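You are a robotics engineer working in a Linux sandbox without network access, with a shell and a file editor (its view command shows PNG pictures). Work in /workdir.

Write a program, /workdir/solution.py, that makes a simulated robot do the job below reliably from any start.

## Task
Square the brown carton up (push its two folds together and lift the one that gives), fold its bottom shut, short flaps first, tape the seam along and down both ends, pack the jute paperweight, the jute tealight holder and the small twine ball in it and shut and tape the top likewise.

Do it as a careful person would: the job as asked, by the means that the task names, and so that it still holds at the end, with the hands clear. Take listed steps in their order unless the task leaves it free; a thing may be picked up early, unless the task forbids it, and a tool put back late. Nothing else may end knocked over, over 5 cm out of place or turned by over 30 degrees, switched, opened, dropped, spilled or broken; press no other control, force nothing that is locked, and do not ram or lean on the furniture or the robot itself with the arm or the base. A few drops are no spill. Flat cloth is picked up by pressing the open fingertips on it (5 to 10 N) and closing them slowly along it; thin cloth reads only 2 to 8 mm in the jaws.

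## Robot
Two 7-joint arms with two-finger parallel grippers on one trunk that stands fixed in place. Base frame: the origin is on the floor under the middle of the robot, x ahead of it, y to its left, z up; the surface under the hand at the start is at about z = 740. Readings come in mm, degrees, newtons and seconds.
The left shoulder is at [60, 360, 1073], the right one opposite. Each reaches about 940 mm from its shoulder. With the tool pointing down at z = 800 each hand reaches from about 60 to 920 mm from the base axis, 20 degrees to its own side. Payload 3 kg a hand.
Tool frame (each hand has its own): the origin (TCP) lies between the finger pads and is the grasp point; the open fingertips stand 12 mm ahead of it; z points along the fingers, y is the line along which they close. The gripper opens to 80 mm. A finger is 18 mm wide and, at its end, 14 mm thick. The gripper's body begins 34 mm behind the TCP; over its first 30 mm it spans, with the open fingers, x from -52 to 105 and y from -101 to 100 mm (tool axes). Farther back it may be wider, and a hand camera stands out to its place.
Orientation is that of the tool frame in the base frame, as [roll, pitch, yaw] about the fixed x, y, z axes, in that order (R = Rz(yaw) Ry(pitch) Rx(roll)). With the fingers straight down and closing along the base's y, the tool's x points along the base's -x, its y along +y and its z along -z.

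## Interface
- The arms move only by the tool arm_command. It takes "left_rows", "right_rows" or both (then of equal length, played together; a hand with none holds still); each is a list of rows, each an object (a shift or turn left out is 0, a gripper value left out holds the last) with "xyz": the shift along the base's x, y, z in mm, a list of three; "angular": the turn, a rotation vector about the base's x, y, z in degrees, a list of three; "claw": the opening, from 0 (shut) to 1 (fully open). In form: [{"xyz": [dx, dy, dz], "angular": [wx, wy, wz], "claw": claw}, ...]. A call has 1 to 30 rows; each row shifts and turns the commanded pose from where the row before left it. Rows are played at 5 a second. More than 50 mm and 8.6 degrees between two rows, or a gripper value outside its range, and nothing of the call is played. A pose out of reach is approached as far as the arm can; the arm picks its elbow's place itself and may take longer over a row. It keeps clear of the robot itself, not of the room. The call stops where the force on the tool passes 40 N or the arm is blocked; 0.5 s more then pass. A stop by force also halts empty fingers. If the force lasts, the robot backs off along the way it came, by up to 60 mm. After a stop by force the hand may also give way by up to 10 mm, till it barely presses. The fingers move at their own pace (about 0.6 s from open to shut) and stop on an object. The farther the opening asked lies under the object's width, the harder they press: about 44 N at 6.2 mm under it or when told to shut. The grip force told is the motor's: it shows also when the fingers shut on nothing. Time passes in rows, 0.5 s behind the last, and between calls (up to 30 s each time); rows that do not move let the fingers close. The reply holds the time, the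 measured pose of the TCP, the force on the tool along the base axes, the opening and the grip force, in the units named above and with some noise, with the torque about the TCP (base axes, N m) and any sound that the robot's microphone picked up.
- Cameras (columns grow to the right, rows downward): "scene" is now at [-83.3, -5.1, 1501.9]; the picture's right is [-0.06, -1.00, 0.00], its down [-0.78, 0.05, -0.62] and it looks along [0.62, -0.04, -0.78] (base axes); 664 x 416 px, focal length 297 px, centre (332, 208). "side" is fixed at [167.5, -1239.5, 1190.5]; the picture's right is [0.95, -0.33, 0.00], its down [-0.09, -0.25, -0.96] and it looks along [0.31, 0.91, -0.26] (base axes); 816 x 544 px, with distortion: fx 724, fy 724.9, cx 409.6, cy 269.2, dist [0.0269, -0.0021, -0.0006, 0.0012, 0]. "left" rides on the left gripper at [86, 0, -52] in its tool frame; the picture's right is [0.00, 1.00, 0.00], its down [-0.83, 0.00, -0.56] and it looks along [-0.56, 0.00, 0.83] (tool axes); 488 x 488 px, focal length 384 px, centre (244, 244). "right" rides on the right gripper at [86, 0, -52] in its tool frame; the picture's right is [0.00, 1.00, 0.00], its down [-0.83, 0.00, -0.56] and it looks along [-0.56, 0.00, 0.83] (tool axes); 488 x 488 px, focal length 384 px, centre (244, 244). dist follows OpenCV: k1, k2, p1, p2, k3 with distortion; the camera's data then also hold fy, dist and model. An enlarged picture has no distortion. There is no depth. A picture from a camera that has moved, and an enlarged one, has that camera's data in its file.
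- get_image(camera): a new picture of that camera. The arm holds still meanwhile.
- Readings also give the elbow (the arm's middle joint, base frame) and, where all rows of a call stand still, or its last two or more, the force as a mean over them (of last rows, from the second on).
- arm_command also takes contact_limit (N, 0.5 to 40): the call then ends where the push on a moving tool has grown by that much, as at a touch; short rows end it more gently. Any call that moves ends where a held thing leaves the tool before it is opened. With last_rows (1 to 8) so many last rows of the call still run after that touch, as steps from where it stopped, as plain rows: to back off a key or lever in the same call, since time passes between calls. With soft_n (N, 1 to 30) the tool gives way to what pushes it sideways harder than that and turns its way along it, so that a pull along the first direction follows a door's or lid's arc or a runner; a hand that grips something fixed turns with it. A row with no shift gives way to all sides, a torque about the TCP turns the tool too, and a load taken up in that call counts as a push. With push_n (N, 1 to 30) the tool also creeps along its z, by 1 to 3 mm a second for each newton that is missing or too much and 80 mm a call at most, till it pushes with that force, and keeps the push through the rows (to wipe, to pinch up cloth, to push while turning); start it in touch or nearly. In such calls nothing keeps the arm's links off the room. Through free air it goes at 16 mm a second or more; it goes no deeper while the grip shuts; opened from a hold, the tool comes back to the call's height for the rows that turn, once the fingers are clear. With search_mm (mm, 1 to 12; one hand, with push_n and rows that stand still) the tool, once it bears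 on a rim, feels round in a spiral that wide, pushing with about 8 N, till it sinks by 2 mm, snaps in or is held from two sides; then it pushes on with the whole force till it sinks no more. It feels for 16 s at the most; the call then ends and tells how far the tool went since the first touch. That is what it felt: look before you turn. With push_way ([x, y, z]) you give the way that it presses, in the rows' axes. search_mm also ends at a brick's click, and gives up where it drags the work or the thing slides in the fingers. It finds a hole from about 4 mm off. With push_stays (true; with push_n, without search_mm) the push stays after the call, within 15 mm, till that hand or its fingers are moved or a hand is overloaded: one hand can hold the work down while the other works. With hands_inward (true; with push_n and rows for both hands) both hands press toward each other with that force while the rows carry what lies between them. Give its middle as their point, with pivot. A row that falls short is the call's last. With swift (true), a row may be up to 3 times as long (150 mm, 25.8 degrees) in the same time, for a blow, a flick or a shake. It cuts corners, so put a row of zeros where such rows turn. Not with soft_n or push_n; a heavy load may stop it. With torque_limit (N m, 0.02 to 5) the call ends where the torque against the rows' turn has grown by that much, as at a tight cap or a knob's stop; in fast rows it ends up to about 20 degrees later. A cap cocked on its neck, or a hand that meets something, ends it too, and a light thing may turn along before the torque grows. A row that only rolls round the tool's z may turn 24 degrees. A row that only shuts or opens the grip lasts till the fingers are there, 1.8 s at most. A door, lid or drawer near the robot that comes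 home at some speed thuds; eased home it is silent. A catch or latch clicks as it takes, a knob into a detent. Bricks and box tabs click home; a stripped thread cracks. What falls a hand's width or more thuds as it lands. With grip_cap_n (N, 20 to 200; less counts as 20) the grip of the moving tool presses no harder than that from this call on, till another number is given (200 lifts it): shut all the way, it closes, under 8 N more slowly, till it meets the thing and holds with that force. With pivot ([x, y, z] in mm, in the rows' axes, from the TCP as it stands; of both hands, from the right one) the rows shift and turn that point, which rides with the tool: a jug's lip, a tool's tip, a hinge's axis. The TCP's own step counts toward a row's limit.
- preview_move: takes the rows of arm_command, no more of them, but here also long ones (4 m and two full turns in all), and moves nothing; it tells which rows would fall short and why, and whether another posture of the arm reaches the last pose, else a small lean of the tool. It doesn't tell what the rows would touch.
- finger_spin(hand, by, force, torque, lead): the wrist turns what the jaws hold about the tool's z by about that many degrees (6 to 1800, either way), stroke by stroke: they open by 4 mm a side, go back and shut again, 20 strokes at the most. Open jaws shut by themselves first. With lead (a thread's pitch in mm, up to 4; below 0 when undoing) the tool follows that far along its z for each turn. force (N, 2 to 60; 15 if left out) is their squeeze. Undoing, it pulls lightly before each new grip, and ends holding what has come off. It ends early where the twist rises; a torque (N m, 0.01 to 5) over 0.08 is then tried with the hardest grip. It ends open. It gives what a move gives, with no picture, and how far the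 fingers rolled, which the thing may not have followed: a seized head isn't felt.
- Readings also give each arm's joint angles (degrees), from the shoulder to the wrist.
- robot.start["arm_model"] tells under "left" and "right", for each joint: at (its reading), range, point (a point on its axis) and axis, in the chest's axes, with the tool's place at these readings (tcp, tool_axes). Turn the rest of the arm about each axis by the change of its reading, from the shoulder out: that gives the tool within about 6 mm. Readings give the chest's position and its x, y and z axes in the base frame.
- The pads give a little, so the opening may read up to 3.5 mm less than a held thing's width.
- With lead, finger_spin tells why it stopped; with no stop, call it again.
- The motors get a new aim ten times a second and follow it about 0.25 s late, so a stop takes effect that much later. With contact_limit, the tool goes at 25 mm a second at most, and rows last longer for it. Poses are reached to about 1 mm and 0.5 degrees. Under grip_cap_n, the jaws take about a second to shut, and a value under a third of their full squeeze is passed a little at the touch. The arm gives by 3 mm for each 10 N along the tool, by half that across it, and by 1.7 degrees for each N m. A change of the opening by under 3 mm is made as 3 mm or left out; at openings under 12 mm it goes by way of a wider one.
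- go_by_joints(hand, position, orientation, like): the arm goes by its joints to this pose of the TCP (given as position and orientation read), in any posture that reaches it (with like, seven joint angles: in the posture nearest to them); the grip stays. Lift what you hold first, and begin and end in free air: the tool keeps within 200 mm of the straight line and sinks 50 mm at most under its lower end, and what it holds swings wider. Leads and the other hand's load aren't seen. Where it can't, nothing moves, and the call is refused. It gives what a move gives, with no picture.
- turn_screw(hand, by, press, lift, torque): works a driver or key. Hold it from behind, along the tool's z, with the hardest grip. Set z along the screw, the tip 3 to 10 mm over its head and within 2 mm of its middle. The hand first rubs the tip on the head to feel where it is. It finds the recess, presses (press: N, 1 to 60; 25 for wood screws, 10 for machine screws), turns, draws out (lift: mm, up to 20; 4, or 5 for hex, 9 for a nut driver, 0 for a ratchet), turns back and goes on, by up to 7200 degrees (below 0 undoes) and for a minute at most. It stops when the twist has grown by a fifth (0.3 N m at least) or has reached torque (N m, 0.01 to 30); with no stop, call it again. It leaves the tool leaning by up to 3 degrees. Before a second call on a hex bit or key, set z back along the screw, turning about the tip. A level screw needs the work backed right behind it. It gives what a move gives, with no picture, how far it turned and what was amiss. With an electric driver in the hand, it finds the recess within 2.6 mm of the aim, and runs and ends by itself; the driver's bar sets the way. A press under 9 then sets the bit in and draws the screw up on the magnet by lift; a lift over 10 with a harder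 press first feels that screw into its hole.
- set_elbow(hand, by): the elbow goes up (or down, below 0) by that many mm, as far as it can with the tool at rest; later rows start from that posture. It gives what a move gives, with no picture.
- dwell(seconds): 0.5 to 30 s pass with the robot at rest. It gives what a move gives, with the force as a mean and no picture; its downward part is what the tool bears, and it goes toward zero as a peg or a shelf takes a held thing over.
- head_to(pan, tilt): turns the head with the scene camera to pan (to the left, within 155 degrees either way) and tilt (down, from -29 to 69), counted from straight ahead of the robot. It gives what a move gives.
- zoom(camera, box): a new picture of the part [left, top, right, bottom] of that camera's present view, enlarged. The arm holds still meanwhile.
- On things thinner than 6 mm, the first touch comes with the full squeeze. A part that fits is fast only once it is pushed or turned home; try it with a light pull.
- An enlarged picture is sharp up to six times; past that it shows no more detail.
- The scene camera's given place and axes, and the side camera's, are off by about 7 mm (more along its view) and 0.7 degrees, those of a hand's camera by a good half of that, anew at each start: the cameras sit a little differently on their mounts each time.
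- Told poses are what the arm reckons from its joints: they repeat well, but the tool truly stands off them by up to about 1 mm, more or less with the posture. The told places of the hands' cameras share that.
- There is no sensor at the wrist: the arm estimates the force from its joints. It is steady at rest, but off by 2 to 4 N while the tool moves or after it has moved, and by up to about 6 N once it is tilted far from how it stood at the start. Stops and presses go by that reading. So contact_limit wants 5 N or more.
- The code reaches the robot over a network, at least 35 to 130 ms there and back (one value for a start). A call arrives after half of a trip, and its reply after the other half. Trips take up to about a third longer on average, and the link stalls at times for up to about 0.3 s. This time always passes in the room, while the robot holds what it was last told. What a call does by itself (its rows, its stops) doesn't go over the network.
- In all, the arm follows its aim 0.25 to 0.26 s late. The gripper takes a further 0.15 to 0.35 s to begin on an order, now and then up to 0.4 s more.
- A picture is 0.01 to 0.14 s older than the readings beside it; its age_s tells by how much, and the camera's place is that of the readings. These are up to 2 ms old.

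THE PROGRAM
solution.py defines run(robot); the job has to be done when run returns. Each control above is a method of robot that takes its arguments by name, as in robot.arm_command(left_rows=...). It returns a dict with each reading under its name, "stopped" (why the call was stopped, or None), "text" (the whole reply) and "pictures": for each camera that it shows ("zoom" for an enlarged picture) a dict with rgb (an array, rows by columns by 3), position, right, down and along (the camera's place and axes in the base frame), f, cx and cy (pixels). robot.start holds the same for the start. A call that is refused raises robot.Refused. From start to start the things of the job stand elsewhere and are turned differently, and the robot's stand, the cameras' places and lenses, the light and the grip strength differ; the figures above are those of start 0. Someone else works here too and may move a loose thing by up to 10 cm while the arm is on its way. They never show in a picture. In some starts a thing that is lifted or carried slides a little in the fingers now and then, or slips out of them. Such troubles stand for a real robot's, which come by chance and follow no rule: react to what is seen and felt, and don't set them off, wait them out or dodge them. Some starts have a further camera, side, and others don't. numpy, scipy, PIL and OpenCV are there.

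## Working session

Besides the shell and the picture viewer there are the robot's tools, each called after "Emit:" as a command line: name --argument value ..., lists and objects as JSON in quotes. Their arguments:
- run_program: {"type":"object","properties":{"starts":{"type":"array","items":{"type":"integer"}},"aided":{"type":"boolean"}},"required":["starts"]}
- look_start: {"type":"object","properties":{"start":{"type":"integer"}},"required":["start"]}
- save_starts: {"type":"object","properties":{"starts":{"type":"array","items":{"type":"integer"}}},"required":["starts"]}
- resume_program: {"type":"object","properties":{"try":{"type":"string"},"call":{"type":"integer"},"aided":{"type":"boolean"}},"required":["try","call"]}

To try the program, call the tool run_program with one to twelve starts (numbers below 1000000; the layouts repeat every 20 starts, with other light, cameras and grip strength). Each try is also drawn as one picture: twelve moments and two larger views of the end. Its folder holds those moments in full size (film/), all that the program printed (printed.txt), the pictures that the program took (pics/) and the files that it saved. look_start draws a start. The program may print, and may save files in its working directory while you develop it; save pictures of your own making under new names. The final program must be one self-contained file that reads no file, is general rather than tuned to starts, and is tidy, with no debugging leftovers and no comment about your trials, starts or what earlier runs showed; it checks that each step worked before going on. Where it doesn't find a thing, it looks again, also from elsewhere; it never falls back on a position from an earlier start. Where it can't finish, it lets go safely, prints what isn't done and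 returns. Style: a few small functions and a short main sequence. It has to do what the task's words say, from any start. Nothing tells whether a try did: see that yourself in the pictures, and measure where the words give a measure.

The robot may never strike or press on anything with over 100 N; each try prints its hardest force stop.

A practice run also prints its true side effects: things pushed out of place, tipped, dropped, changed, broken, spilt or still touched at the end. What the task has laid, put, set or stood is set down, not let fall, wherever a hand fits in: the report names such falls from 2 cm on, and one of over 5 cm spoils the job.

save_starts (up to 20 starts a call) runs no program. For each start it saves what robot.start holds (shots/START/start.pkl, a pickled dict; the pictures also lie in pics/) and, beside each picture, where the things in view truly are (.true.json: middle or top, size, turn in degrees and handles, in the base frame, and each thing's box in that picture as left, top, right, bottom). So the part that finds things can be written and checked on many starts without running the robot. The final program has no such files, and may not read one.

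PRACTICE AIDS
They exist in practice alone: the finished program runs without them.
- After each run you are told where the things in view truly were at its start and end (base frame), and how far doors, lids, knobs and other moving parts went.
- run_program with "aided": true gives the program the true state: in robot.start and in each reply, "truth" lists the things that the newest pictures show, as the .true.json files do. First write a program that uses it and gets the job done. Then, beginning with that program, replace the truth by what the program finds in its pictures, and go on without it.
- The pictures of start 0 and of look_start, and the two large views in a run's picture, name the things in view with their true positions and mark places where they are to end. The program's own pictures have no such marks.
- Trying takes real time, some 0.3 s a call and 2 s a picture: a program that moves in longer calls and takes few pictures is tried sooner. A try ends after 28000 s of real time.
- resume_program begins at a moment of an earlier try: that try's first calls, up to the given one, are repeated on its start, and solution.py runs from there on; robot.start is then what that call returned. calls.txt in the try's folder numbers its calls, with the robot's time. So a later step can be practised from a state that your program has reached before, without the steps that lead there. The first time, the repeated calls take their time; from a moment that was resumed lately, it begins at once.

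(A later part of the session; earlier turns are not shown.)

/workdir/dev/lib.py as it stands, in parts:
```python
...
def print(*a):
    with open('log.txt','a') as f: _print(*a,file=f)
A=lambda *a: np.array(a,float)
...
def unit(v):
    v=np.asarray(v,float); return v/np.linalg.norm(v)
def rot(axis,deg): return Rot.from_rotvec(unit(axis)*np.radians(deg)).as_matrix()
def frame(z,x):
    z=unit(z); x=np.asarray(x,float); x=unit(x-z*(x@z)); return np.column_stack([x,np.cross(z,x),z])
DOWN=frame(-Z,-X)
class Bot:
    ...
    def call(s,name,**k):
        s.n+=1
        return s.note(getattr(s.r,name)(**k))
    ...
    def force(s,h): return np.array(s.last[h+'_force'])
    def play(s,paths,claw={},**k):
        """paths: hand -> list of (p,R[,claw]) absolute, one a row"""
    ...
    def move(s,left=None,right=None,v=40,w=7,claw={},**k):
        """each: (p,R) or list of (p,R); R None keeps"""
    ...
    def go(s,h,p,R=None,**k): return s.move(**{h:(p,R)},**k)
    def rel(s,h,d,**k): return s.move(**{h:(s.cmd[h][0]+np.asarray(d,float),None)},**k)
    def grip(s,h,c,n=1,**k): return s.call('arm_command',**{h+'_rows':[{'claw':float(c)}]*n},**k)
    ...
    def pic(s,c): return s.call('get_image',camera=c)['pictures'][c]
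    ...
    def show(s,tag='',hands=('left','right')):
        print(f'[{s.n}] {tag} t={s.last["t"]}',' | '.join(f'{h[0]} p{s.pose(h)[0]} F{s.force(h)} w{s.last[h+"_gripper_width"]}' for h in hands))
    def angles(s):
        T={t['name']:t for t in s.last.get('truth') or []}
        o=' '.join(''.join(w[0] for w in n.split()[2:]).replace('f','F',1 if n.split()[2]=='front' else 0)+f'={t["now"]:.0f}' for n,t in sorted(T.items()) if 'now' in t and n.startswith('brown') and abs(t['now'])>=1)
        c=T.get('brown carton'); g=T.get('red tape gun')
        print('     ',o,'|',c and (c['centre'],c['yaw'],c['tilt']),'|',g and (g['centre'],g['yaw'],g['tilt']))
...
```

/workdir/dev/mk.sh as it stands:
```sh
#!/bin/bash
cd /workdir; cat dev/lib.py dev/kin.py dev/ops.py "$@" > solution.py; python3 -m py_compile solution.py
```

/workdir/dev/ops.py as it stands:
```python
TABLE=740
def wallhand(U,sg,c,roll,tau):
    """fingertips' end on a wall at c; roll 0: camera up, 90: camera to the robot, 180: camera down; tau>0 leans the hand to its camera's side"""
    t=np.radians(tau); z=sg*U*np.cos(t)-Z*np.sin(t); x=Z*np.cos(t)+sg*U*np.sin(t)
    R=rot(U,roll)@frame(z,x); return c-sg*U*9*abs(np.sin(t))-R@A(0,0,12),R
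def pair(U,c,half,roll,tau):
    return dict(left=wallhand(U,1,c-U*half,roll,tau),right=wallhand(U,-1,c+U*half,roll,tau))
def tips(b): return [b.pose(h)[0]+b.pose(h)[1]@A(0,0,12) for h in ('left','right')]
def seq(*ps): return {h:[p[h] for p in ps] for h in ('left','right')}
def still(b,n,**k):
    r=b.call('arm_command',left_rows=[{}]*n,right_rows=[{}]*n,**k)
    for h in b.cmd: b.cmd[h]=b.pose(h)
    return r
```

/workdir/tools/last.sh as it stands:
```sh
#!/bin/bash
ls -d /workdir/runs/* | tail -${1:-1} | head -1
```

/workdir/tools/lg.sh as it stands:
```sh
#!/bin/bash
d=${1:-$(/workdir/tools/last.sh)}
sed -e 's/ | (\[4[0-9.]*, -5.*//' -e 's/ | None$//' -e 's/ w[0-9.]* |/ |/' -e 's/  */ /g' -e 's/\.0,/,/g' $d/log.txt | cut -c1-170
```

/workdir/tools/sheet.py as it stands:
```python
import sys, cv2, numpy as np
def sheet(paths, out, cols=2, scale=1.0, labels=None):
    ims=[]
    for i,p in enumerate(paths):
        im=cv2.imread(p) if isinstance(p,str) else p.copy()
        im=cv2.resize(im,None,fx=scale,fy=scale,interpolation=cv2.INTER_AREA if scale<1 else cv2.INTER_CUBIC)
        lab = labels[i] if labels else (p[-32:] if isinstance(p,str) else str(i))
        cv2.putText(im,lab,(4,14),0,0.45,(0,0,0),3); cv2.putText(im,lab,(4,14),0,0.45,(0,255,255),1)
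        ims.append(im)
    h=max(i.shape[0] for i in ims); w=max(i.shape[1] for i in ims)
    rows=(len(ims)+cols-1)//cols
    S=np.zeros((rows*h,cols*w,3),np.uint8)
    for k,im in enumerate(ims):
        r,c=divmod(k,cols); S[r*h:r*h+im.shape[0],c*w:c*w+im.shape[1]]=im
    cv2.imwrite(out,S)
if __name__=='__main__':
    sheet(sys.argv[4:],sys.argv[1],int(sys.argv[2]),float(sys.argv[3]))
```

View /workdir/view/a.png

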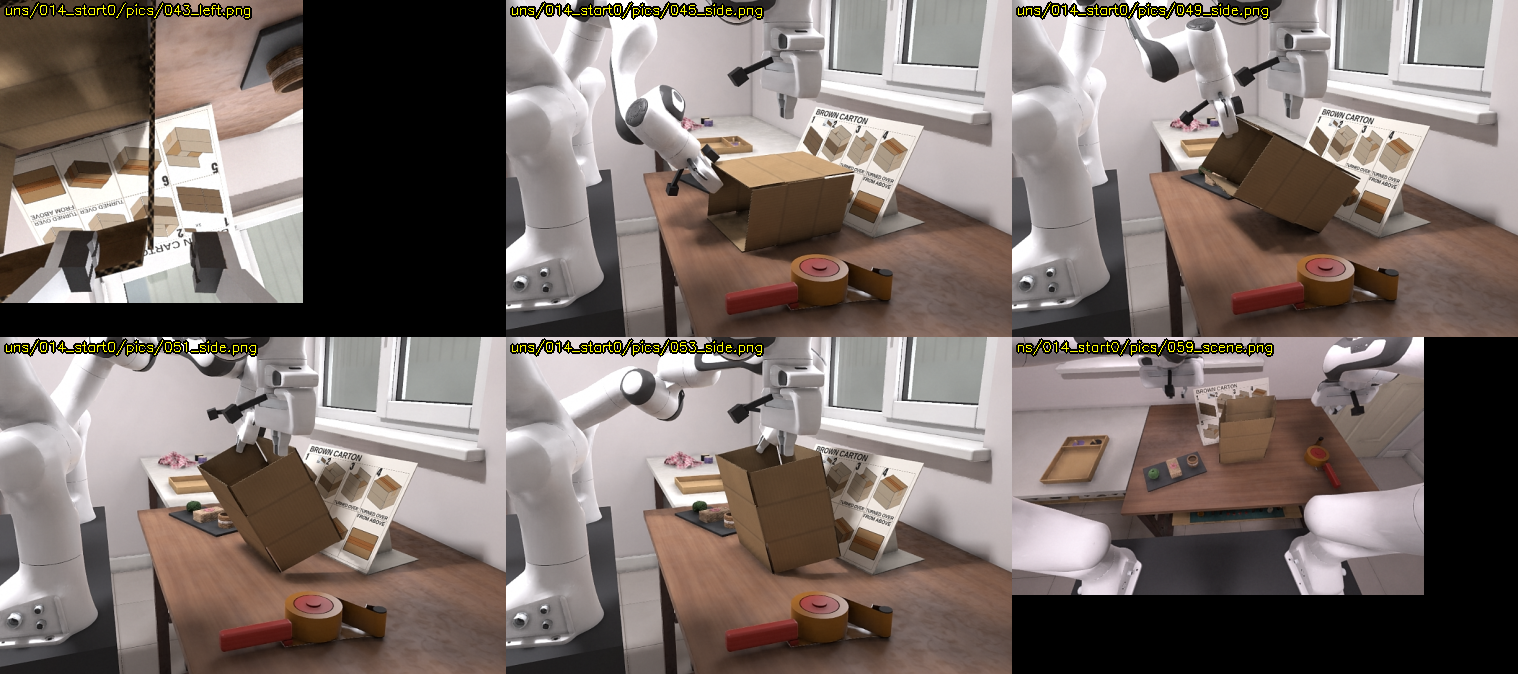

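```bash
cd /workdir
cat > dev/e9.py <<'E'
def run(robot):
    b=Bot(robot)
    F=A(533,-171,927); U=rot(Z,-85)@X; V=np.cross(Z,U)
    R=frame(-Z,U); p=F+U*95+Z*68
    b.move(right=[(p+Z*100,R)],left=(A(480,120,1150),DOWN),claw={'right':.5,'left':0}); b.go('right',p,v=20); b.grip('right',0); b.show(); b.angles()
    U=-Y; V=X; C=A(540,-190,923); F=C-V*83.5
    b.move(right=[(p+Z*5,R),(F+U*95+Z*77,frame(-Z,U)),(F+U*95+Z*72,None)],v=20); b.show(); b.angles()
    th=np.radians(b.truth['brown carton right wall']['now']); e=U*np.cos(th)+V*np.sin(th); n=np.cross(e,Z)
    H=np.array(b.truth['brown carton left bottom flap']['pivot']); print(H,F-U*118.5+e*83.5)
    Rl=rot(U,-15)@frame(-Z,-V)
    if Rl[:,2]@V>0: Rl=rot(U,15)@frame(-Z,-V)
    def at(phi,r,off=14):
        H=np.array(b.truth['brown carton left bottom flap']['pivot'])
        a=np.radians(phi); d=U*np.sin(a)+Z*np.cos(a); m=-U*np.cos(a)+Z*np.sin(a)
        return H+d*r+m*1.5-U*(off if phi<90 else -off*(phi>100))+V*5-Rl[:,2]*12,Rl
    b.move(left=[(at(0,60)[0]-U*30+Z*100,Rl),(at(0,60)[0]-U*30,Rl)])
    for top in (30,60,88,110):
        for ph in range(0,top+1,15): 
            b.move(left=at(ph,60),v=10)
        b.move(left=at(top,60),v=10); b.call('dwell',seconds=1); b.show(top,['left']); b.angles()
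        if top>80: b.pic('side'); b.pic('left')
        b.move(left=[at(ph,60) for ph in range(top,-1,-15)]+[at(0,60)],v=15); b.call('dwell',seconds=1); b.angles()
    b.call('dwell',seconds=20); b.angles()
E
dev/mk.sh dev/e9.py; tail -3 runs/014_start0/calls.txt | cut -c1-150
```

```text
44 59.2 s arm_command
45 62.3 s arm_command
46 62.4 s get_image
```

Emit:
resume_program --try "014_start0" --call 46 --aided true

```text
start 0: the program ran to its end; ended at 146 s after 48 calls; force stops 9, the hardest at 54 N; side effects: carton front bottom is still touched; carton left bottom is still touched; picture: runs/015_start0/film.png
truly, at the start (base frame, mm): brown carton middle [547.0, -151.0, 742.0], turned -83.0 degrees; jute paperweight middle [496.0, 182.0, 765.0], turned 20.0 degrees; brown carton inside top [503.0, -156.0, 828.0], turned -83.0 degrees; jute tealight holder middle [530.0, 88.0, 769.0], turned 20.0 degrees; small twine ball middle [462.0, 276.0, 770.0], turned 20.0 degrees; brown carton back bottom flap middle [474.0, -330.0, 752.0], turned to 0.0 degrees (shut 90.0, open 0.0); brown carton back wall middle [568.0, -319.0, 752.0], turned to 178.0 degrees (shut 90.0, open 0.0); brown carton right bottom flap middle [482.0, -365.0, 745.0], turned to -0.0 degrees (shut 90.0, open 0.0); brown carton right wall middle [572.0, -354.0, 745.0], turned to 2.0 degrees (shut 90.0, open 0.0); project board middle [496.0, 182.0, 744.0], turned 20.0 degrees; brown carton front bottom flap middle [454.0, -162.0, 742.0], turned to 0.0 degrees (shut 90.0, open 0.0); brown carton back top flap middle [661.0, -308.0, 752.0], turned to 0.0 degrees (shut 90.0, open 0.0); brown carton left bottom flap middle [454.0, -126.0, 749.0], turned to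 0.0 degrees (shut 90.0, open 0.0); brown carton left wall middle [543.0, -116.0, 749.0], turned to 2.0 degrees (shut 90.0, open 0.0); brown carton right top flap middle [661.0, -343.0, 745.0], turned to -0.0 degrees (shut 90.0, open 0.0); brown carton front top flap middle [640.0, -139.0, 742.0], turned to 0.0 degrees (shut 90.0, open 0.0)
truly, at the end (base frame, mm): brown carton middle [456.0, -257.0, 878.0], turned -100.0 degrees; jute paperweight middle [496.0, 182.0, 765.0], turned 20.0 degrees; jute tealight holder middle [530.0, 87.0, 769.0], turned 20.0 degrees; small twine ball middle [462.0, 276.0, 770.0], turned 20.0 degrees; brown carton front bottom flap middle [466.0, -258.0, 971.0], turned to -1.6 degrees (shut 90.0, open 0.0); brown carton left bottom flap middle [485.0, -225.0, 966.0], turned to 1.6 degrees (shut 90.0, open 0.0); brown carton back bottom flap middle [464.0, -429.0, 969.0], turned to -0.8 degrees (shut 90.0, open 0.0); brown carton right bottom flap middle [443.0, -462.0, 967.0], turned to -0.0 degrees (shut 90.0, open 0.0); brown carton back wall middle [453.0, -427.0, 876.0], turned to 172.9 degrees (shut 90.0, open 0.0); brown carton right wall middle [433.0, -460.0, 878.0], turned to 7.1 degrees (shut 90.0, open 0.0); brown carton front top flap middle [446.0, -255.0, 785.0], turned to 0.5 degrees (shut 90.0, open 0.0); brown carton back top flap middle [441.0, -426.0, 783.0], turned to 1.8 degrees (shut 90.0, open 0.0); brown carton right top flap middle [422.0, -459.0, 788.0], turned to -1.3 degrees (shut 90.0, open 0.0); red tape gun middle [483.0, -567.0, 769.0], turned 0.0 degrees; carton leaflet middle [802.0, -151.0, 873.0], turned -77.0 degrees
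truly, parts that move: brown carton back bottom flap turns from 90 (shut) to 0 (open) degrees: 0 at the start, -8.2 to 1.3 on the way, -0.8 at the end; brown carton back wall turns from 90 (shut) to 0 (open) degrees: 178 at the start, 104.5 to 178 on the way, 172.9 at the end; brown carton right bottom flap turns from 90 (shut) to 0 (open) degrees: -0 at the start, -0 to -0 on the way, -0 at the end; brown carton right wall turns from 90 (shut) to 0 (open) degrees: 2 at the start, 2 to 75.5 on the way, 7.1 at the end; brown carton front bottom flap turns from 90 (shut) to 0 (open) degrees: 0 at the start, -2.7 to 3.7 on the way, -1.6 at the end; brown carton back top flap turns from 90 (shut) to 0 (open) degrees: 0 at the start, -2.3 to 1.8 on the way, 1.8 at the end; brown carton left bottom flap turns from 90 (shut) to 0 (open) degrees: 0 at the start, -2.7 to 5.3 on the way, 1.6 at the end; brown carton left wall turns from 90 (shut) to 0 (open) degrees: 2 at the start, 2 to 75.5 on the way, 7.1 at the end
```

```bash
cd /workdir; tools/lg.sh; python3 tools/sheet.py view/a.png 2 0.8 $(ls $(tools/last.sh)/pics/*.png | tail -4)
```

```text
[3] t=69.5 l p[ 480.4 120.5 1149.5] F[ 2.7 0.5 -0.4] | r p[ 540.4 -265.6 995.3] F[-0.4 0.4 1.2] w3.2
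 bbf=1 btf=2 bw=109 Ftf=1 lw=71 rw=71 | ([533, -171, 876.0], -85, 90)
[4] t=71.4 l p[ 480.3 120.4 1149.5] F[ 2. 0.5 -0.5] | r p[ 455.5 -285.3 995.5] F[0.7 0.3 0.5] w3.2
 bbf=1 btf=1 bw=108 Ftf=1 lw=72 rw=72 | ([456, -190, 877.0], -90, 90)
[540. -95. 923.] [535.9 -97.4 923. ]
[10] 30 t=79.6 l p[ 534.4 -138.1 986.7] F[0.6 0.9 0.9] w0.0
 bbf=1 bw=143 Ftf=1 lbf=2 lw=37 rw=37 | ([457, -191, 877.0], -91, 90)
 bbf=1 bw=151 Ftf=1 lbf=2 lw=29 rw=29 | ([456, -190, 877.0], -90, 90)
 SHORT 16 left 10.6 4.8 [16.4, 42.7, 42.4, 80.4, -13.2, 71.8, 58.3]
 SHORT 17 left 15.4 7.0 [8.7, 50.7, 56.2, 79.9, -25.3, 71.7, 65.0]
 SHORT 18 left 17.0 7.1 [8.7, 50.8, 56.2, 79.8, -25.3, 71.7, 64.9]
[19] 60 t=91.8 l p[ 502.1 -187.4 975.9] F[ 8. 33.7 12.7] w0.0
 btf=-2 bw=168 Fbf=4 Ftf=-2 lbf=-3 lw=12 rw=12 | ([463, -197, 878.0], -94, 87)
 SHORT 20 left 47.3 7.1 [8.7, 50.8, 56.2, 79.8, -25.3, 71.7, 64.9]
 btf=-2 bw=168 Fbf=4 Ftf=-2 lbf=-3 lw=12 rw=12 | ([463, -197, 878.0], -94, 87)
 SHORT 22 left 11.9 5.1 [11.4, 47.4, 53.7, 77.7, -25.6, 84.9, 63.9]
 SHORT 23 left 6.9 4.0 [5, 56.1, 67.6, 78.1, -37.1, 87.5, 71.2]
 STOP 24 stopped in row 2 (left hand): the force on the tool passed its limit at 42 N (the readings are from after the 
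 SHORT 25 left 10.1 2.9 [1.8, 72.3, 84.4, 77.3, -56.1, 89.1, 78.8]
 STOP 26 stopped in row 2 (left hand): the force on the tool passed its limit at 40 N (the readings are from after the 
 STOP 27 stopped in row 3 (left hand): the force on the tool passed its limit at 52 N (the readings are from after the 
 STOP 28 stopped in row 4 (left hand): the force on the tool passed its limit at 42 N (the readings are from after the 
[29] 88 t=105.8 l p[ 493.4 -216.8 959.4] F[ 1.9 3.6 -1.7] w0.0
 bbf=-2 bw=173 lw=7 rw=7 | ([460, -224, 877.0], -97, 92)
 bbf=-4 bw=175 Fbf=-1 lbf=2 lw=5 rw=5 | ([456, -223, 877.0], -96, 93)
 SHORT 37 left 7.0 2.2 [7.4, 70.9, 81.5, 71.7, -54.2, 89.5, 77.9]
 SHORT 38 left 13.9 4.6 [7.2, 71.8, 81.4, 72.3, -54.4, 86.5, 76.9]
 STOP 39 stopped in row 2 (left hand): the force on the tool passed its limit at 40 N (the readings are from after the 
 STOP 40 stopped in row 4 (left hand): the force on the tool passed its limit at 51 N (the readings are from after the 
 STOP 41 stopped in row 4 (left hand): the force on the tool passed its limit at 51 N (the readings are from after the 
 STOP 42 stopped in row 4 (left hand): the force on the tool passed its limit at 45 N (the readings are from after the 
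[43] 110 t=122.2 l p[ 492.4 -250. 964.8] F[1.4 0.1 0.4] w0.0
 bbf=-1 btf=2 bw=174 Fbf=-2 lbf=2 lw=6 rtf=-1 rw=6 | ([455, -251, 878.0], -98, 96)
 STOP 46 stopped in row 3 (left hand): the force on the tool passed its limit at 54 N (the readings are from after the 
 btf=2 bw=173 Fbf=-2 lbf=2 lw=7 rtf=-1 rw=7 | ([456, -257, 878.0], -100, 97)
 btf=2 bw=173 Fbf=-2 lbf=2 lw=7 rtf=-1 rw=7 | ([456, -257, 878.0], -100, 97)
```

```bash
cd /workdir
cat > dev/e9.py <<'E'
def run(robot):
    b=Bot(robot)
    L=A(607,-70,923); Rr=A(627,-313,923); e=unit(A(689-607,-93+70,0))
    R=frame(-Z,-e)
    b.move(left=(L+Z*170,R),right=(Rr+Z*170,R),claw={'right':.5,'left':.5})
    b.move(left=(L+Z*66,R),right=(Rr+Z*66,R),v=20)
    b.call('arm_command',left_rows=[{'claw':0}],right_rows=[{'claw':0}]); b.show(); b.angles()
    U=-Y; V=X; C=A(540,-190,923); L2=C-U*118.5; R2=C+U*118.5
    b.move(left=[(L+Z*71,R),(L2+Z*71,DOWN),(L2+Z*66,DOWN)],right=[(Rr+Z*71,R),(R2+Z*71,DOWN),(R2+Z*66,DOWN)],v=15); b.call('dwell',seconds=1); b.show(); b.angles()
    b.grip('right',.4); b.go('right',R2+Z*130); b.go('right',A(480,-520,1100)); b.angles()
    def T(): print('   torque',b.last['left_wrist_torque'],b.truth['brown carton left bottom flap']['pivot'])
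    T()
    for ph in (5,10,20,30,40,50):
        Q=rot(V,ph)
        if (Q@Z)@U<0: Q=rot(V,-ph)
        b.go('left',L2+Q@Z*66,Q@DOWN,w=3); b.call('dwell',seconds=.5); b.show(ph,['left']); b.angles(); T()
    b.pic('side')
    b.grip('left',.6); b.angles(); b.rel('left',Q@Z*45+Z*20); b.go('left',L2+Z*200+U*50,DOWN,claw={'left':0}); b.angles()
    b.call('dwell',seconds=10); b.angles(); T(); b.pic('left')
E
dev/mk.sh dev/e9.py
```

```text
(no output)
```

Emit:
resume_program --try "014_start0" --call 46 --aided true

```text
start 0: the program ran to its end; ended at 106 s after 26 calls; force stops 0; side effects: carton left bottom is still touched; picture: runs/016_start0/film.png
truly, at the start (base frame, mm): brown carton middle [547.0, -151.0, 742.0], turned -83.0 degrees; jute paperweight middle [496.0, 182.0, 765.0], turned 20.0 degrees; brown carton inside top [503.0, -156.0, 828.0], turned -83.0 degrees; jute tealight holder middle [530.0, 88.0, 769.0], turned 20.0 degrees; small twine ball middle [462.0, 276.0, 770.0], turned 20.0 degrees; brown carton back bottom flap middle [474.0, -330.0, 752.0], turned to 0.0 degrees (shut 90.0, open 0.0); brown carton back wall middle [568.0, -319.0, 752.0], turned to 178.0 degrees (shut 90.0, open 0.0); brown carton right bottom flap middle [482.0, -365.0, 745.0], turned to -0.0 degrees (shut 90.0, open 0.0); brown carton right wall middle [572.0, -354.0, 745.0], turned to 2.0 degrees (shut 90.0, open 0.0); project board middle [496.0, 182.0, 744.0], turned 20.0 degrees; brown carton front bottom flap middle [454.0, -162.0, 742.0], turned to 0.0 degrees (shut 90.0, open 0.0); brown carton back top flap middle [661.0, -308.0, 752.0], turned to 0.0 degrees (shut 90.0, open 0.0); brown carton left bottom flap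 middle [454.0, -126.0, 749.0], turned to 0.0 degrees (shut 90.0, open 0.0); brown carton left wall middle [543.0, -116.0, 749.0], turned to 2.0 degrees (shut 90.0, open 0.0); brown carton right top flap middle [661.0, -343.0, 745.0], turned to -0.0 degrees (shut 90.0, open 0.0); brown carton front top flap middle [640.0, -139.0, 742.0], turned to 0.0 degrees (shut 90.0, open 0.0)
truly, at the end (base frame, mm): brown carton middle [477.0, -229.0, 963.0], turned -81.0 degrees; jute paperweight middle [496.0, 182.0, 765.0], turned 20.0 degrees; brown carton inside top [563.0, -225.0, 1010.0], turned -81.0 degrees; jute tealight holder middle [530.0, 87.0, 769.0], turned 20.0 degrees; small twine ball middle [462.0, 276.0, 770.0], turned 20.0 degrees; brown carton left bottom flap middle [546.0, -120.0, 1075.0], turned to -8.5 degrees (shut 90.0, open 0.0); brown carton left wall middle [546.0, -109.0, 986.0], turned to 82.4 degrees (shut 90.0, open 0.0); brown carton front bottom flap middle [477.0, -247.0, 1056.0], turned to -0.6 degrees (shut 90.0, open 0.0); brown carton back bottom flap middle [650.0, -244.0, 1057.0], turned to 1.2 degrees (shut 90.0, open 0.0); brown carton right bottom flap middle [582.0, -362.0, 1030.0], turned to 1.3 degrees (shut 90.0, open 0.0); brown carton back wall middle [651.0, -226.0, 964.0], turned to 97.6 degrees (shut 90.0, open 0.0); brown carton left top flap middle [547.0, -92.0, 898.0], turned to 0.0 degrees (shut 90.0, open 0.0); brown carton right wall middle [582.0, -346.0, 942.0], turned to 82.4 degrees (shut 90.0, open 0.0); brown carton front top flap middle [477.0, -212.0, 871.0], turned to -0.8 degrees (shut 90.0, open 0.0); brown carton back top flap middle [650.0, -209.0, 872.0], turned to 1.4 degrees (shut 90.0, open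 0.0); brown carton right top flap middle [582.0, -329.0, 853.0], turned to -0.0 degrees (shut 90.0, open 0.0)
truly, parts that move: brown carton back bottom flap turns from 90 (shut) to 0 (open) degrees: 0 at the start, 0 to 1.2 on the way, 1.2 at the end; brown carton back wall turns from 90 (shut) to 0 (open) degrees: 178 at the start, 89.4 to 178 on the way, 97.6 at the end; brown carton right bottom flap turns from 90 (shut) to 0 (open) degrees: -0 at the start, -0 to 1.4 on the way, 1.3 at the end; brown carton right wall turns from 90 (shut) to 0 (open) degrees: 2 at the start, 2 to 90.6 on the way, 82.4 at the end; brown carton front bottom flap turns from 90 (shut) to 0 (open) degrees: 0 at the start, -0.7 to 0.8 on the way, -0.6 at the end; brown carton back top flap turns from 90 (shut) to 0 (open) degrees: 0 at the start, 0 to 1.7 on the way, 1.4 at the end; brown carton left bottom flap turns from 90 (shut) to 0 (open) degrees: 0 at the start, -8.5 to 40.3 on the way, -8.5 at the end; brown carton left wall turns from 90 (shut) to 0 (open) degrees: 2 at the start, 2 to 90.6 on the way, 82.4 at the end
```

```bash
cd /workdir && tools/lg.sh; python3 tools/sheet.py view/a.png 2 0.8 $(ls $(tools/last.sh)/pics/*.png | tail -2); tail -1 $(tools/last.sh)/calls.txt
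```

```text
[3] t=68.4 l p[606.8 -70.6 989.1] F[1.3 0.7 0. ] | r p[ 626.6 -313.4 988.6] F[ 0.4 -0.7 0.3] w3.2
 bbf=1 btf=1 bw=110 Ftf=1 lw=70 rw=70 | ([532, -169, 876.0], -86, 90)
[5] t=72.1 l p[539.4 -69.9 989.2] F[ 2.7 4.3 -1.2] | r p[ 539.5 -309.6 989.5] F[ 0.2 -4.6 0.8] w3.5
 bbf=1 btf=1 bw=89 Ftf=1 lbf=2 lw=91 rbf=1 rw=91 | ([452, -190, 877.0], -91, 90)
 bbf=1 btf=2 bw=90 Ftf=1 lw=90 rbf=1 rw=90 | ([454, -193, 877.0], -89, 90)
 torque [0.09, -0.01, 0.04] [540, -71, 923.0]
[10] 5 t=78.0 l p[539.5 -77.1 989.6] F[-0.1 1. -0.6] w3.2
 bbf=1 btf=2 bw=91 lbf=5 lw=89 rbf=1 rw=89 | ([455, -193, 877.0], -89, 90)
 torque [-0.29, 0.01, 0.13] [540, -71, 924.0]
[12] 10 t=80.8 l p[539.2 -82.5 988.4] F[-0.7 -0.2 -0.9] w3.2
 bbf=1 btf=2 bw=91 lbf=10 lw=89 rbf=1 rw=89 | ([455, -194, 876.0], -89, 90)
 torque [-0.1, -0.03, 0.16] [539, -72, 923.0]
[14] 20 t=83.3 l p[539.4 -94.6 985.9] F[2.8 0.5 3.3] w3.2
 bbf=1 btf=1 bw=91 lbf=19 lw=89 rbf=1 rw=89 | ([456, -195, 876.0], -89, 90)
 torque [-0.35, 0.03, 0.32] [540, -73, 923.0]
[16] 30 t=85.7 l p[ 539. -105.1 981. ] F[ 2.6 -0.1 2.1] w3.2
 bbf=1 btf=2 bw=92 lbf=29 lw=88 rbf=1 rw=88 | ([456, -195, 876.0], -88, 90)
 torque [-0.27, 0.15, 0.45] [539, -73, 923.0]
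[18] 40 t=88.1 l p[ 540.3 -115. 975.6] F[ 1.7 -0.3 3.8] w3.2
 bbf=1 btf=2 bw=92 lbf=38 lw=88 rbf=1 rw=88 | ([457, -197, 876.0], -88, 90)
 torque [-0.49, 0.14, 0.2] [540, -75, 923.0]
 SHORT 19 left 9.4 7.5 [53.8, 68.7, -1.1, 24.8, -26.1, 120.4, 46.0]
[20] 50 t=90.6 l p[ 540.8 -119.5 974.3] F[ 1.2 1.4 10.4] w3.5
 bbf=1 btf=2 bw=93 lbf=40 lw=87 rbf=1 rw=87 | ([462, -199, 877.0], -86, 90)
 torque [-1.3, 0.54, 0.31] [541, -77, 924.0]
 bbf=1 btf=1 bw=98 lbf=20 lw=82 rbf=1 rw=82 | ([462, -200, 876.0], -87, 90)
 SHORT 23 left 55.6 5.8 [54.3, 68.1, -1.2, 26.1, -27, 121, 46.1]
 bbf=1 btf=1 bw=98 lbf=-1 lw=82 rbf=1 rw=82 | ([477, -239, 979.0], -81, 89)
 bbf=1 btf=1 bw=98 lbf=-8 lw=82 rbf=1 rw=82 | ([477, -229, 963.0], -81, 88)
 torque [0.16, -0.14, 0.11] [546, -118, 1032.0]
72 106.3 s get_image
```

```bash
cd /workdir && sed -n 46,56p runs/016_start0/calls.txt | tr '\n' ';'; cat >> dev/ops.py <<'E'
def flap_finger(C,U,sg,phi,r,a,lean=15,half=118.5,v=3):
    """closed fingertips on a short flap (sg -1 left, +1 right), folded by phi; hand tilted outward by a"""
    V=np.cross(Z,U); I=-sg*U; f=np.radians(phi); t=np.radians(a)
    d=I*np.sin(f)+Z*np.cos(f); m=-I*np.cos(f)+Z*np.sin(f)
    yt=I*np.cos(t)+Z*np.sin(t); zt=I*np.sin(t)-Z*np.cos(t)
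    l=np.radians(lean); R=frame(zt*np.cos(l)-V*np.sin(l),-V)
    tip=C-I*half+d*r+m*(1.5+14*abs(yt@m)+9*abs(R[:,0]@m))+V*v
    return tip-R[:,2]*12,R
E
cat > dev/e10.py <<'E'
def run(robot):
    b=Bot(robot)
    U=-Y; V=X; C=A(539,-191.5,923)
    b.grip('left',.4); b.rel('left',Z*70)
    ff=lambda sg,*a,**k: flap_finger(C,U,sg,*a,**k)
    up=lambda w,d:(w[0]+d,w[1])
    b.move(left=up(ff(-1,0,65,35),Z*90-U*40),right=up(ff(1,0,65,35),Z*90+U*40))
    b.move(left=up(ff(-1,0,65,35),-U*20),right=up(ff(1,0,65,35),U*20),claw={'left':0,'right':0}); b.show(); b.angles()
    for ph in (0,15,30,45,60):
        b.move(left=ff(-1,ph,65,35+ph/6),right=ff(1,ph,65,35+ph/6),v=8); b.show(ph); b.angles()
    b.pic('side')
    b.move(right=ff(1,60,65,60)); b.angles()
    for ph,r,a in ((75,62,30),(90,60,15),(105,58,5),(120,55,0),(135,52,0),(145,50,0)):
        b.move(left=ff(-1,ph,r,a,lean=12),v=8,w=5); b.show(ph); b.angles()
    b.pic('side'); b.pic('scene')
    b.move(left=[ff(-1,120,55,0),ff(-1,90,60,0),up(ff(-1,90,60,0),Z*130-U*80)],v=20); b.show(); b.angles()
    for ph,r,a in ((75,62,30),(90,60,15),(105,58,5),(120,55,0),(135,52,0),(145,50,0)):
        b.move(right=ff(1,ph,r,a,lean=12),v=8,w=5); b.show(ph); b.angles()
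    b.call('dwell',seconds=10); b.show(); b.angles()
    b.move(right=[ff(1,120,55,0),ff(1,90,60,0),up(ff(1,90,60,0),Z*130+U*80)],v=20); b.show(); b.angles()
    b.call('dwell',seconds=20); b.angles(); b.pic('scene')
E
dev/mk.sh dev/e10.py
```

```text
46 62.4 s get_image;47 64.9 s arm_command;48 66.8 s arm_command;49 68.4 s arm_command;50 70.6 s arm_command;51 72.1 s dwell;52 73.3 s arm_command;53 74.3 s arm_command;54 76.0 s arm_command;55 77.0 s arm_command;56 78.0 s dwell;
```

Emit:
resume_program --try "016_start0" --call 54 --aided true

```text
start 0: the program ran to its end; ended at 140 s after 30 calls; force stops 0; side effects: none; picture: runs/017_start0/film.png
truly, at the start (base frame, mm): brown carton middle [547.0, -151.0, 742.0], turned -83.0 degrees; jute paperweight middle [496.0, 182.0, 765.0], turned 20.0 degrees; brown carton inside top [503.0, -156.0, 828.0], turned -83.0 degrees; jute tealight holder middle [530.0, 88.0, 769.0], turned 20.0 degrees; small twine ball middle [462.0, 276.0, 770.0], turned 20.0 degrees; brown carton back bottom flap middle [474.0, -330.0, 752.0], turned to 0.0 degrees (shut 90.0, open 0.0); brown carton back wall middle [568.0, -319.0, 752.0], turned to 178.0 degrees (shut 90.0, open 0.0); brown carton right bottom flap middle [482.0, -365.0, 745.0], turned to -0.0 degrees (shut 90.0, open 0.0); brown carton right wall middle [572.0, -354.0, 745.0], turned to 2.0 degrees (shut 90.0, open 0.0); project board middle [496.0, 182.0, 744.0], turned 20.0 degrees; brown carton front bottom flap middle [454.0, -162.0, 742.0], turned to 0.0 degrees (shut 90.0, open 0.0); brown carton back top flap middle [661.0, -308.0, 752.0], turned to 0.0 degrees (shut 90.0, open 0.0); brown carton left bottom flap middle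 [454.0, -126.0, 749.0], turned to 0.0 degrees (shut 90.0, open 0.0); brown carton left wall middle [543.0, -116.0, 749.0], turned to 2.0 degrees (shut 90.0, open 0.0); brown carton right top flap middle [661.0, -343.0, 745.0], turned to -0.0 degrees (shut 90.0, open 0.0); brown carton front top flap middle [640.0, -139.0, 742.0], turned to 0.0 degrees (shut 90.0, open 0.0)
truly, at the end (base frame, mm): brown carton middle [449.0, -190.0, 876.0], turned -89.0 degrees; jute paperweight middle [496.0, 182.0, 765.0], turned 20.0 degrees; brown carton inside top [536.0, -189.0, 921.0], turned -89.0 degrees; jute tealight holder middle [530.0, 87.0, 769.0], turned 20.0 degrees; small twine ball middle [462.0, 276.0, 770.0], turned 20.0 degrees; brown carton left bottom flap middle [532.0, -109.0, 941.0], turned to 65.8 degrees (shut 90.0, open 0.0); brown carton right bottom flap middle [539.0, -271.0, 917.0], turned to 99.0 degrees (shut 90.0, open 0.0); brown carton back bottom flap middle [623.0, -193.0, 970.0], turned to -1.2 degrees (shut 90.0, open 0.0); brown carton right wall middle [538.0, -314.0, 876.0], turned to 87.7 degrees (shut 90.0, open 0.0); brown carton left wall middle [533.0, -70.0, 876.0], turned to 87.7 degrees (shut 90.0, open 0.0); brown carton front bottom flap middle [448.0, -190.0, 970.0], turned to -1.4 degrees (shut 90.0, open 0.0); brown carton back wall middle [623.0, -193.0, 876.0], turned to 92.3 degrees (shut 90.0, open 0.0); brown carton right top flap middle [538.0, -314.0, 787.0], turned to -0.0 degrees (shut 90.0, open 0.0); brown carton left top flap middle [533.0, -70.0, 787.0], turned to 0.0 degrees (shut 90.0, open 0.0); brown carton back top flap middle [622.0, -193.0, 783.0], turned to 0.7 degrees (shut 90.0, open 0.0); brown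 carton front top flap middle [450.0, -190.0, 783.0], turned to 1.1 degrees (shut 90.0, open 0.0)
truly, parts that move: brown carton back bottom flap turns from 90 (shut) to 0 (open) degrees: 0 at the start, -1.2 to 1.2 on the way, -1.2 at the end; brown carton back wall turns from 90 (shut) to 0 (open) degrees: 178 at the start, 89.4 to 178 on the way, 92.3 at the end; brown carton right bottom flap turns from 90 (shut) to 0 (open) degrees: -0 at the start, -0 to 141.4 on the way, 99 at the end; brown carton right wall turns from 90 (shut) to 0 (open) degrees: 2 at the start, 2 to 90.6 on the way, 87.7 at the end; brown carton front bottom flap turns from 90 (shut) to 0 (open) degrees: 0 at the start, -3.2 to 0.4 on the way, -1.4 at the end; brown carton back top flap turns from 90 (shut) to 0 (open) degrees: 0 at the start, 0 to 1.7 on the way, 0.7 at the end; brown carton left bottom flap turns from 90 (shut) to 0 (open) degrees: 0 at the start, -0.7 to 128 on the way, 65.8 at the end; brown carton left wall turns from 90 (shut) to 0 (open) degrees: 2 at the start, 2 to 90.6 on the way, 87.7 at the end
```

```bash
cd /workdir && sed -i 's/-e .s\/  \*\/ \/g./-e "s\/ [A-Za-z]*f=-\\?[12]\\b\/\/g" -e "s\/ bw=[0-9]*\/\/" -e "s\/ rw=[0-9]*\/\/" &/' tools/lg.sh; tools/lg.sh; python3 tools/sheet.py view/a.png 2 0.8 $(ls $(tools/last.sh)/pics/*.png | tail -4); tail -1 $(tools/last.sh)/calls.txt
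```

```text
[4] t=82.8 l p[545.7 -32.2 997.4] F[ 0.9 0.6 -0.4] | r p[ 545.5 -349.8 996.3] F[ 0.4 -1.1 0.2] w0.0
 lw=89 | ([454, -194, 876.0], -89, 90)
[5] 0 t=84.0 l p[545.2 -51.5 997.3] F[ 0.1 2.5 -1.7] | r p[ 545.9 -330.2 996.8] F[ 0. -2.3 -0.4] w0.0
 lw=86 rbf=3 | ([454, -186, 877.0], -89, 90)
[6] 15 t=85.1 l p[546.6 -69. 997.9] F[-0.5 7.4 -1.8] | r p[ 546. -312.2 997.5] F[ 1.3 -4.4 -0.7] w0.0
 lbf=18 lw=84 rbf=15 | ([457, -178, 880.0], -90, 89)
[7] 30 t=86.3 l p[545.9 -88.9 993.2] F[-1. 8.8 -2.1] | r p[ 545.8 -293.8 991.4] F[ 0.4 -5.7 -0.6] w0.0
 lbf=34 lw=85 rbf=34 | ([457, -180, 882.0], -91, 89)
[8] 45 t=87.4 l p[ 545.7 -106.3 981.3] F[-0.2 6.5 -2.1] | r p[ 545.8 -275.4 980.1] F[ 0.2 -5.5 0.9] w0.0
 lbf=47 lw=86 rbf=46 | ([455, -181, 876.0], -91, 90)
[9] 60 t=88.5 l p[ 546.5 -115.4 971.4] F[-0.7 8.4 0.7] | r p[ 546.4 -266.8 970.2] F[ 0. -5.3 1.2] w0.0
 lbf=61 lw=87 rbf=59 | ([456, -183, 876.0], -91, 90)
 lbf=60 lw=87 rbf=60 | ([456, -182, 876.0], -91, 90)
[12] 75 t=91.1 l p[ 545.4 -125.5 960.1] F[1.2 3.1 5.1] | r p[ 546.2 -268.5 970.8] F[-1.7 -0.7 1. ] w0.0
 lbf=72 lw=87 rbf=60 | ([456, -182, 876.0], -91, 90)
[13] 90 t=92.3 l p[ 545.5 -131.1 947. ] F[-0.8 0.2 8.3] | r p[ 545.4 -267.9 970.8] F[-3.4 0.2 1.5] w0.0
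 lbf=83 lw=88 rbf=60 | ([455, -182, 876.0], -91, 90)
[14] 105 t=93.2 l p[ 544.7 -131.7 930.9] F[ 0.9 -1. 6.9] | r p[ 545.6 -267. 971.2] F[-2.4 1.9 2.5] w0.0
 lbf=98 lw=88 rbf=59 | ([454, -181, 876.0], -91, 90)
[15] 120 t=94.2 l p[ 544.1 -128.3 919. ] F[ 0.5 -2.5 2.9] | r p[ 545.8 -266.7 971.2] F[-2.1 2.1 2.4] w0.0
 Fbf=-3 lbf=110 lw=88 rbf=58 | ([454, -180, 876.0], -91, 90)
[16] 135 t=95.2 l p[ 543.6 -121.2 909.7] F[ 1.1 -2.8 3.6] | r p[ 545.9 -266.9 971.2] F[-1.7 2. 2.1] w0.0
 Fbf=-3 lbf=121 lw=88 rbf=56 | ([454, -179, 876.0], -90, 90)
[17] 145 t=95.9 l p[ 543.8 -115.1 904.1] F[-0.3 -3.6 4.2] | r p[ 546. -267. 971.3] F[-1.3 1.9 2.1] w0.0
 Fbf=-3 lbf=128 lw=88 rbf=55 | ([453, -177, 876.0], -90, 90)
[20] t=98.8 l p[ 545.1 -53.2 1068.5] F[-0.2 -0.8 0.6] | r p[ 546.4 -267.2 971.1] F[-1.3 0.9 2.3] w0.0
 lbf=66 lw=88 rbf=54 | ([453, -177, 876.0], -90, 90)
[21] 75 t=100.8 l p[ 544.9 -53.3 1068.5] F[0. 0.4 0.2] | r p[ 545.5 -255.5 957.6] F[-2.2 1. 5.2] w0.0
 lbf=66 lw=87 rbf=72 | ([451, -179, 878.0], -89, 90)
[22] 90 t=102.0 l p[ 544.9 -53.2 1068.5] F[ 1.3 -1. -0.1] | r p[ 545.5 -250. 942.3] F[-0.8 1. 5.8] w0.0
 lbf=66 lw=88 rbf=89 | ([452, -181, 879.0], -89, 90)
[23] 105 t=102.9 l p[ 544.9 -53.4 1068.3] F[ 0.6 -0.5 0.4] | r p[ 545.4 -251. 928.6] F[0.5 1.2 7. ] w0.0
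 lbf=66 lw=88 rbf=104 | ([452, -183, 880.0], -89, 90)
[24] 120 t=103.9 l p[ 544.9 -53.2 1068.5] F[1.4 1. 0.2] | r p[ 545.4 -254.7 916.5] F[-0.9 2.6 6.1] w0.0
 lbf=66 lw=87 rbf=119 | ([451, -185, 881.0], -89, 90)
[25] 135 t=104.9 l p[ 545. -53.2 1068.4] F[1.4 0.9 0.2] | r p[ 545.5 -260.9 907.1] F[0.3 2.8 6.3] w0.0
 lbf=66 lw=87 rbf=133 | ([450, -185, 881.0], -88, 90)
[26] 145 t=105.6 l p[ 544.9 -53.2 1068.5] F[1.4 0.9 0.2] | r p[ 545.2 -266.9 902.7] F[-1.5 3. 6.4] w0.0
 lbf=66 lw=87 rbf=141 | ([450, -186, 882.0], -88, 90)
[27] t=116.2 l p[ 545. -53.2 1068.4] F[1.4 0.9 0.2] | r p[ 545.1 -267. 902.3] F[-1.1 3. 5.5] w0.0
 lbf=66 lw=87 rbf=141 | ([450, -186, 882.0], -88, 90)
[28] t=119.7 l p[ 545. -53.3 1068.4] F[ 2. 0.4 -1.4] | r p[ 546.3 -328.6 1066.9] F[-0.4 0. -1.1] w0.0
 lbf=66 lw=88 rbf=99 | ([449, -190, 876.0], -89, 90)
 lbf=66 lw=88 rbf=99 | ([449, -190, 876.0], -89, 90)
84 140.3 s get_image
```

View /workdir/view/a.png

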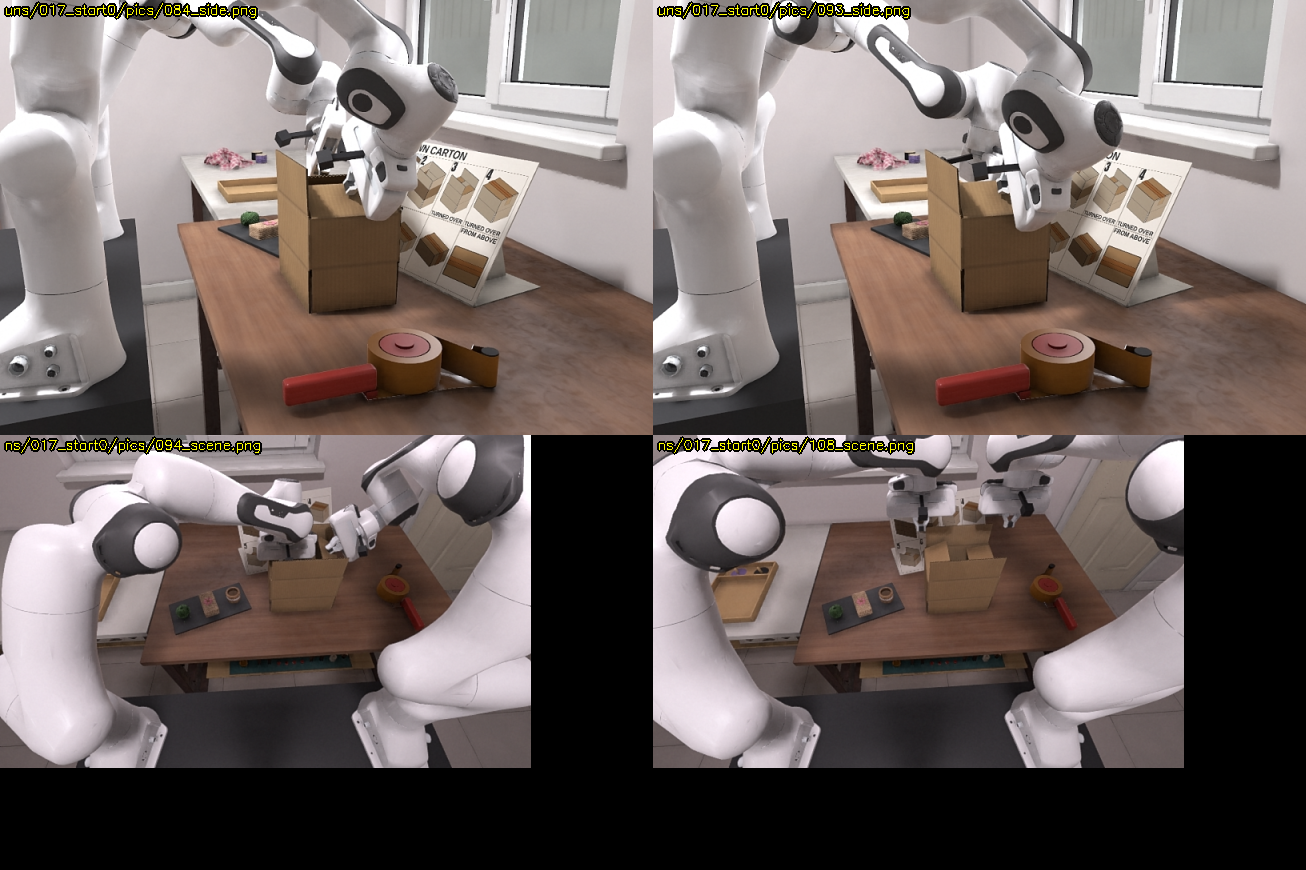

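```bash
cd /workdir
cat >> dev/ops.py <<'E'
def long_finger(C,U,sg,phi,r,u=30,a=25,gap=0):
    """hand sg (-1 left: near flap, +1 right: far flap), jaws across the seam, camera outward; C at the long hinges' height"""
    V=np.cross(Z,U); I=-sg*V; f=np.radians(phi); t=np.radians(a)
    d=I*np.sin(f)+Z*np.cos(f); m=-I*np.cos(f)+Z*np.sin(f)
    R=frame(-sg*U*np.sin(t)-Z*np.cos(t),sg*U)
    tip=C-I*86+d*r+m*(1.5+14*abs(I@m))+Z*9*np.sin(t)+sg*U*u+I*gap/2
    return tip-R[:,2]*12,R
E
cat > dev/e11.py <<'E'
def run(robot):
    b=Bot(robot)
    U=rot(Z,-89)@X; V=np.cross(Z,U); C=A(536,-191.5,927)
    lf=lambda sg,*a,**k: long_finger(C,U,sg,*a,**k)
    up=lambda w,d:(w[0]+d,w[1])
    b.move(left=up(lf(-1,0,65),Z*90-V*20-U*20),right=up(lf(1,0,65),Z*90+V*20+U*20))
    b.move(left=up(lf(-1,0,65),-V*20),right=up(lf(1,0,65),V*20),claw={'left':0,'right':0}); b.show(); b.angles(); print(b.last['left_joint angles'],b.last['right_joint angles'])
    for ph in (0,15,30,45,60,75,86):
        b.move(left=lf(-1,ph,65),right=lf(1,ph+(4 if ph>80 else 0),65),v=8); b.show(ph); b.angles()
    b.pic('side')
    b.play({'left':[lf(-1,86,65,gap=g)+(g/80,) for g in (6,12,18,24,30)]}); b.show(); b.angles()
    b.rel('left',-Z*8,v=2); b.call('dwell',seconds=.5); b.show(); b.angles()
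    b.move(right=[up(lf(1,90,65),Z*30+U*20),(A(450,-500,1100),DOWN)]); b.show(); b.angles(); b.pic('side'); b.pic('left')
    b.call('dwell',seconds=15); b.show(); b.angles()
    b.rel('left',Z*80,v=10); b.angles()
E
dev/mk.sh dev/e11.py
```

```text
(no output)
```

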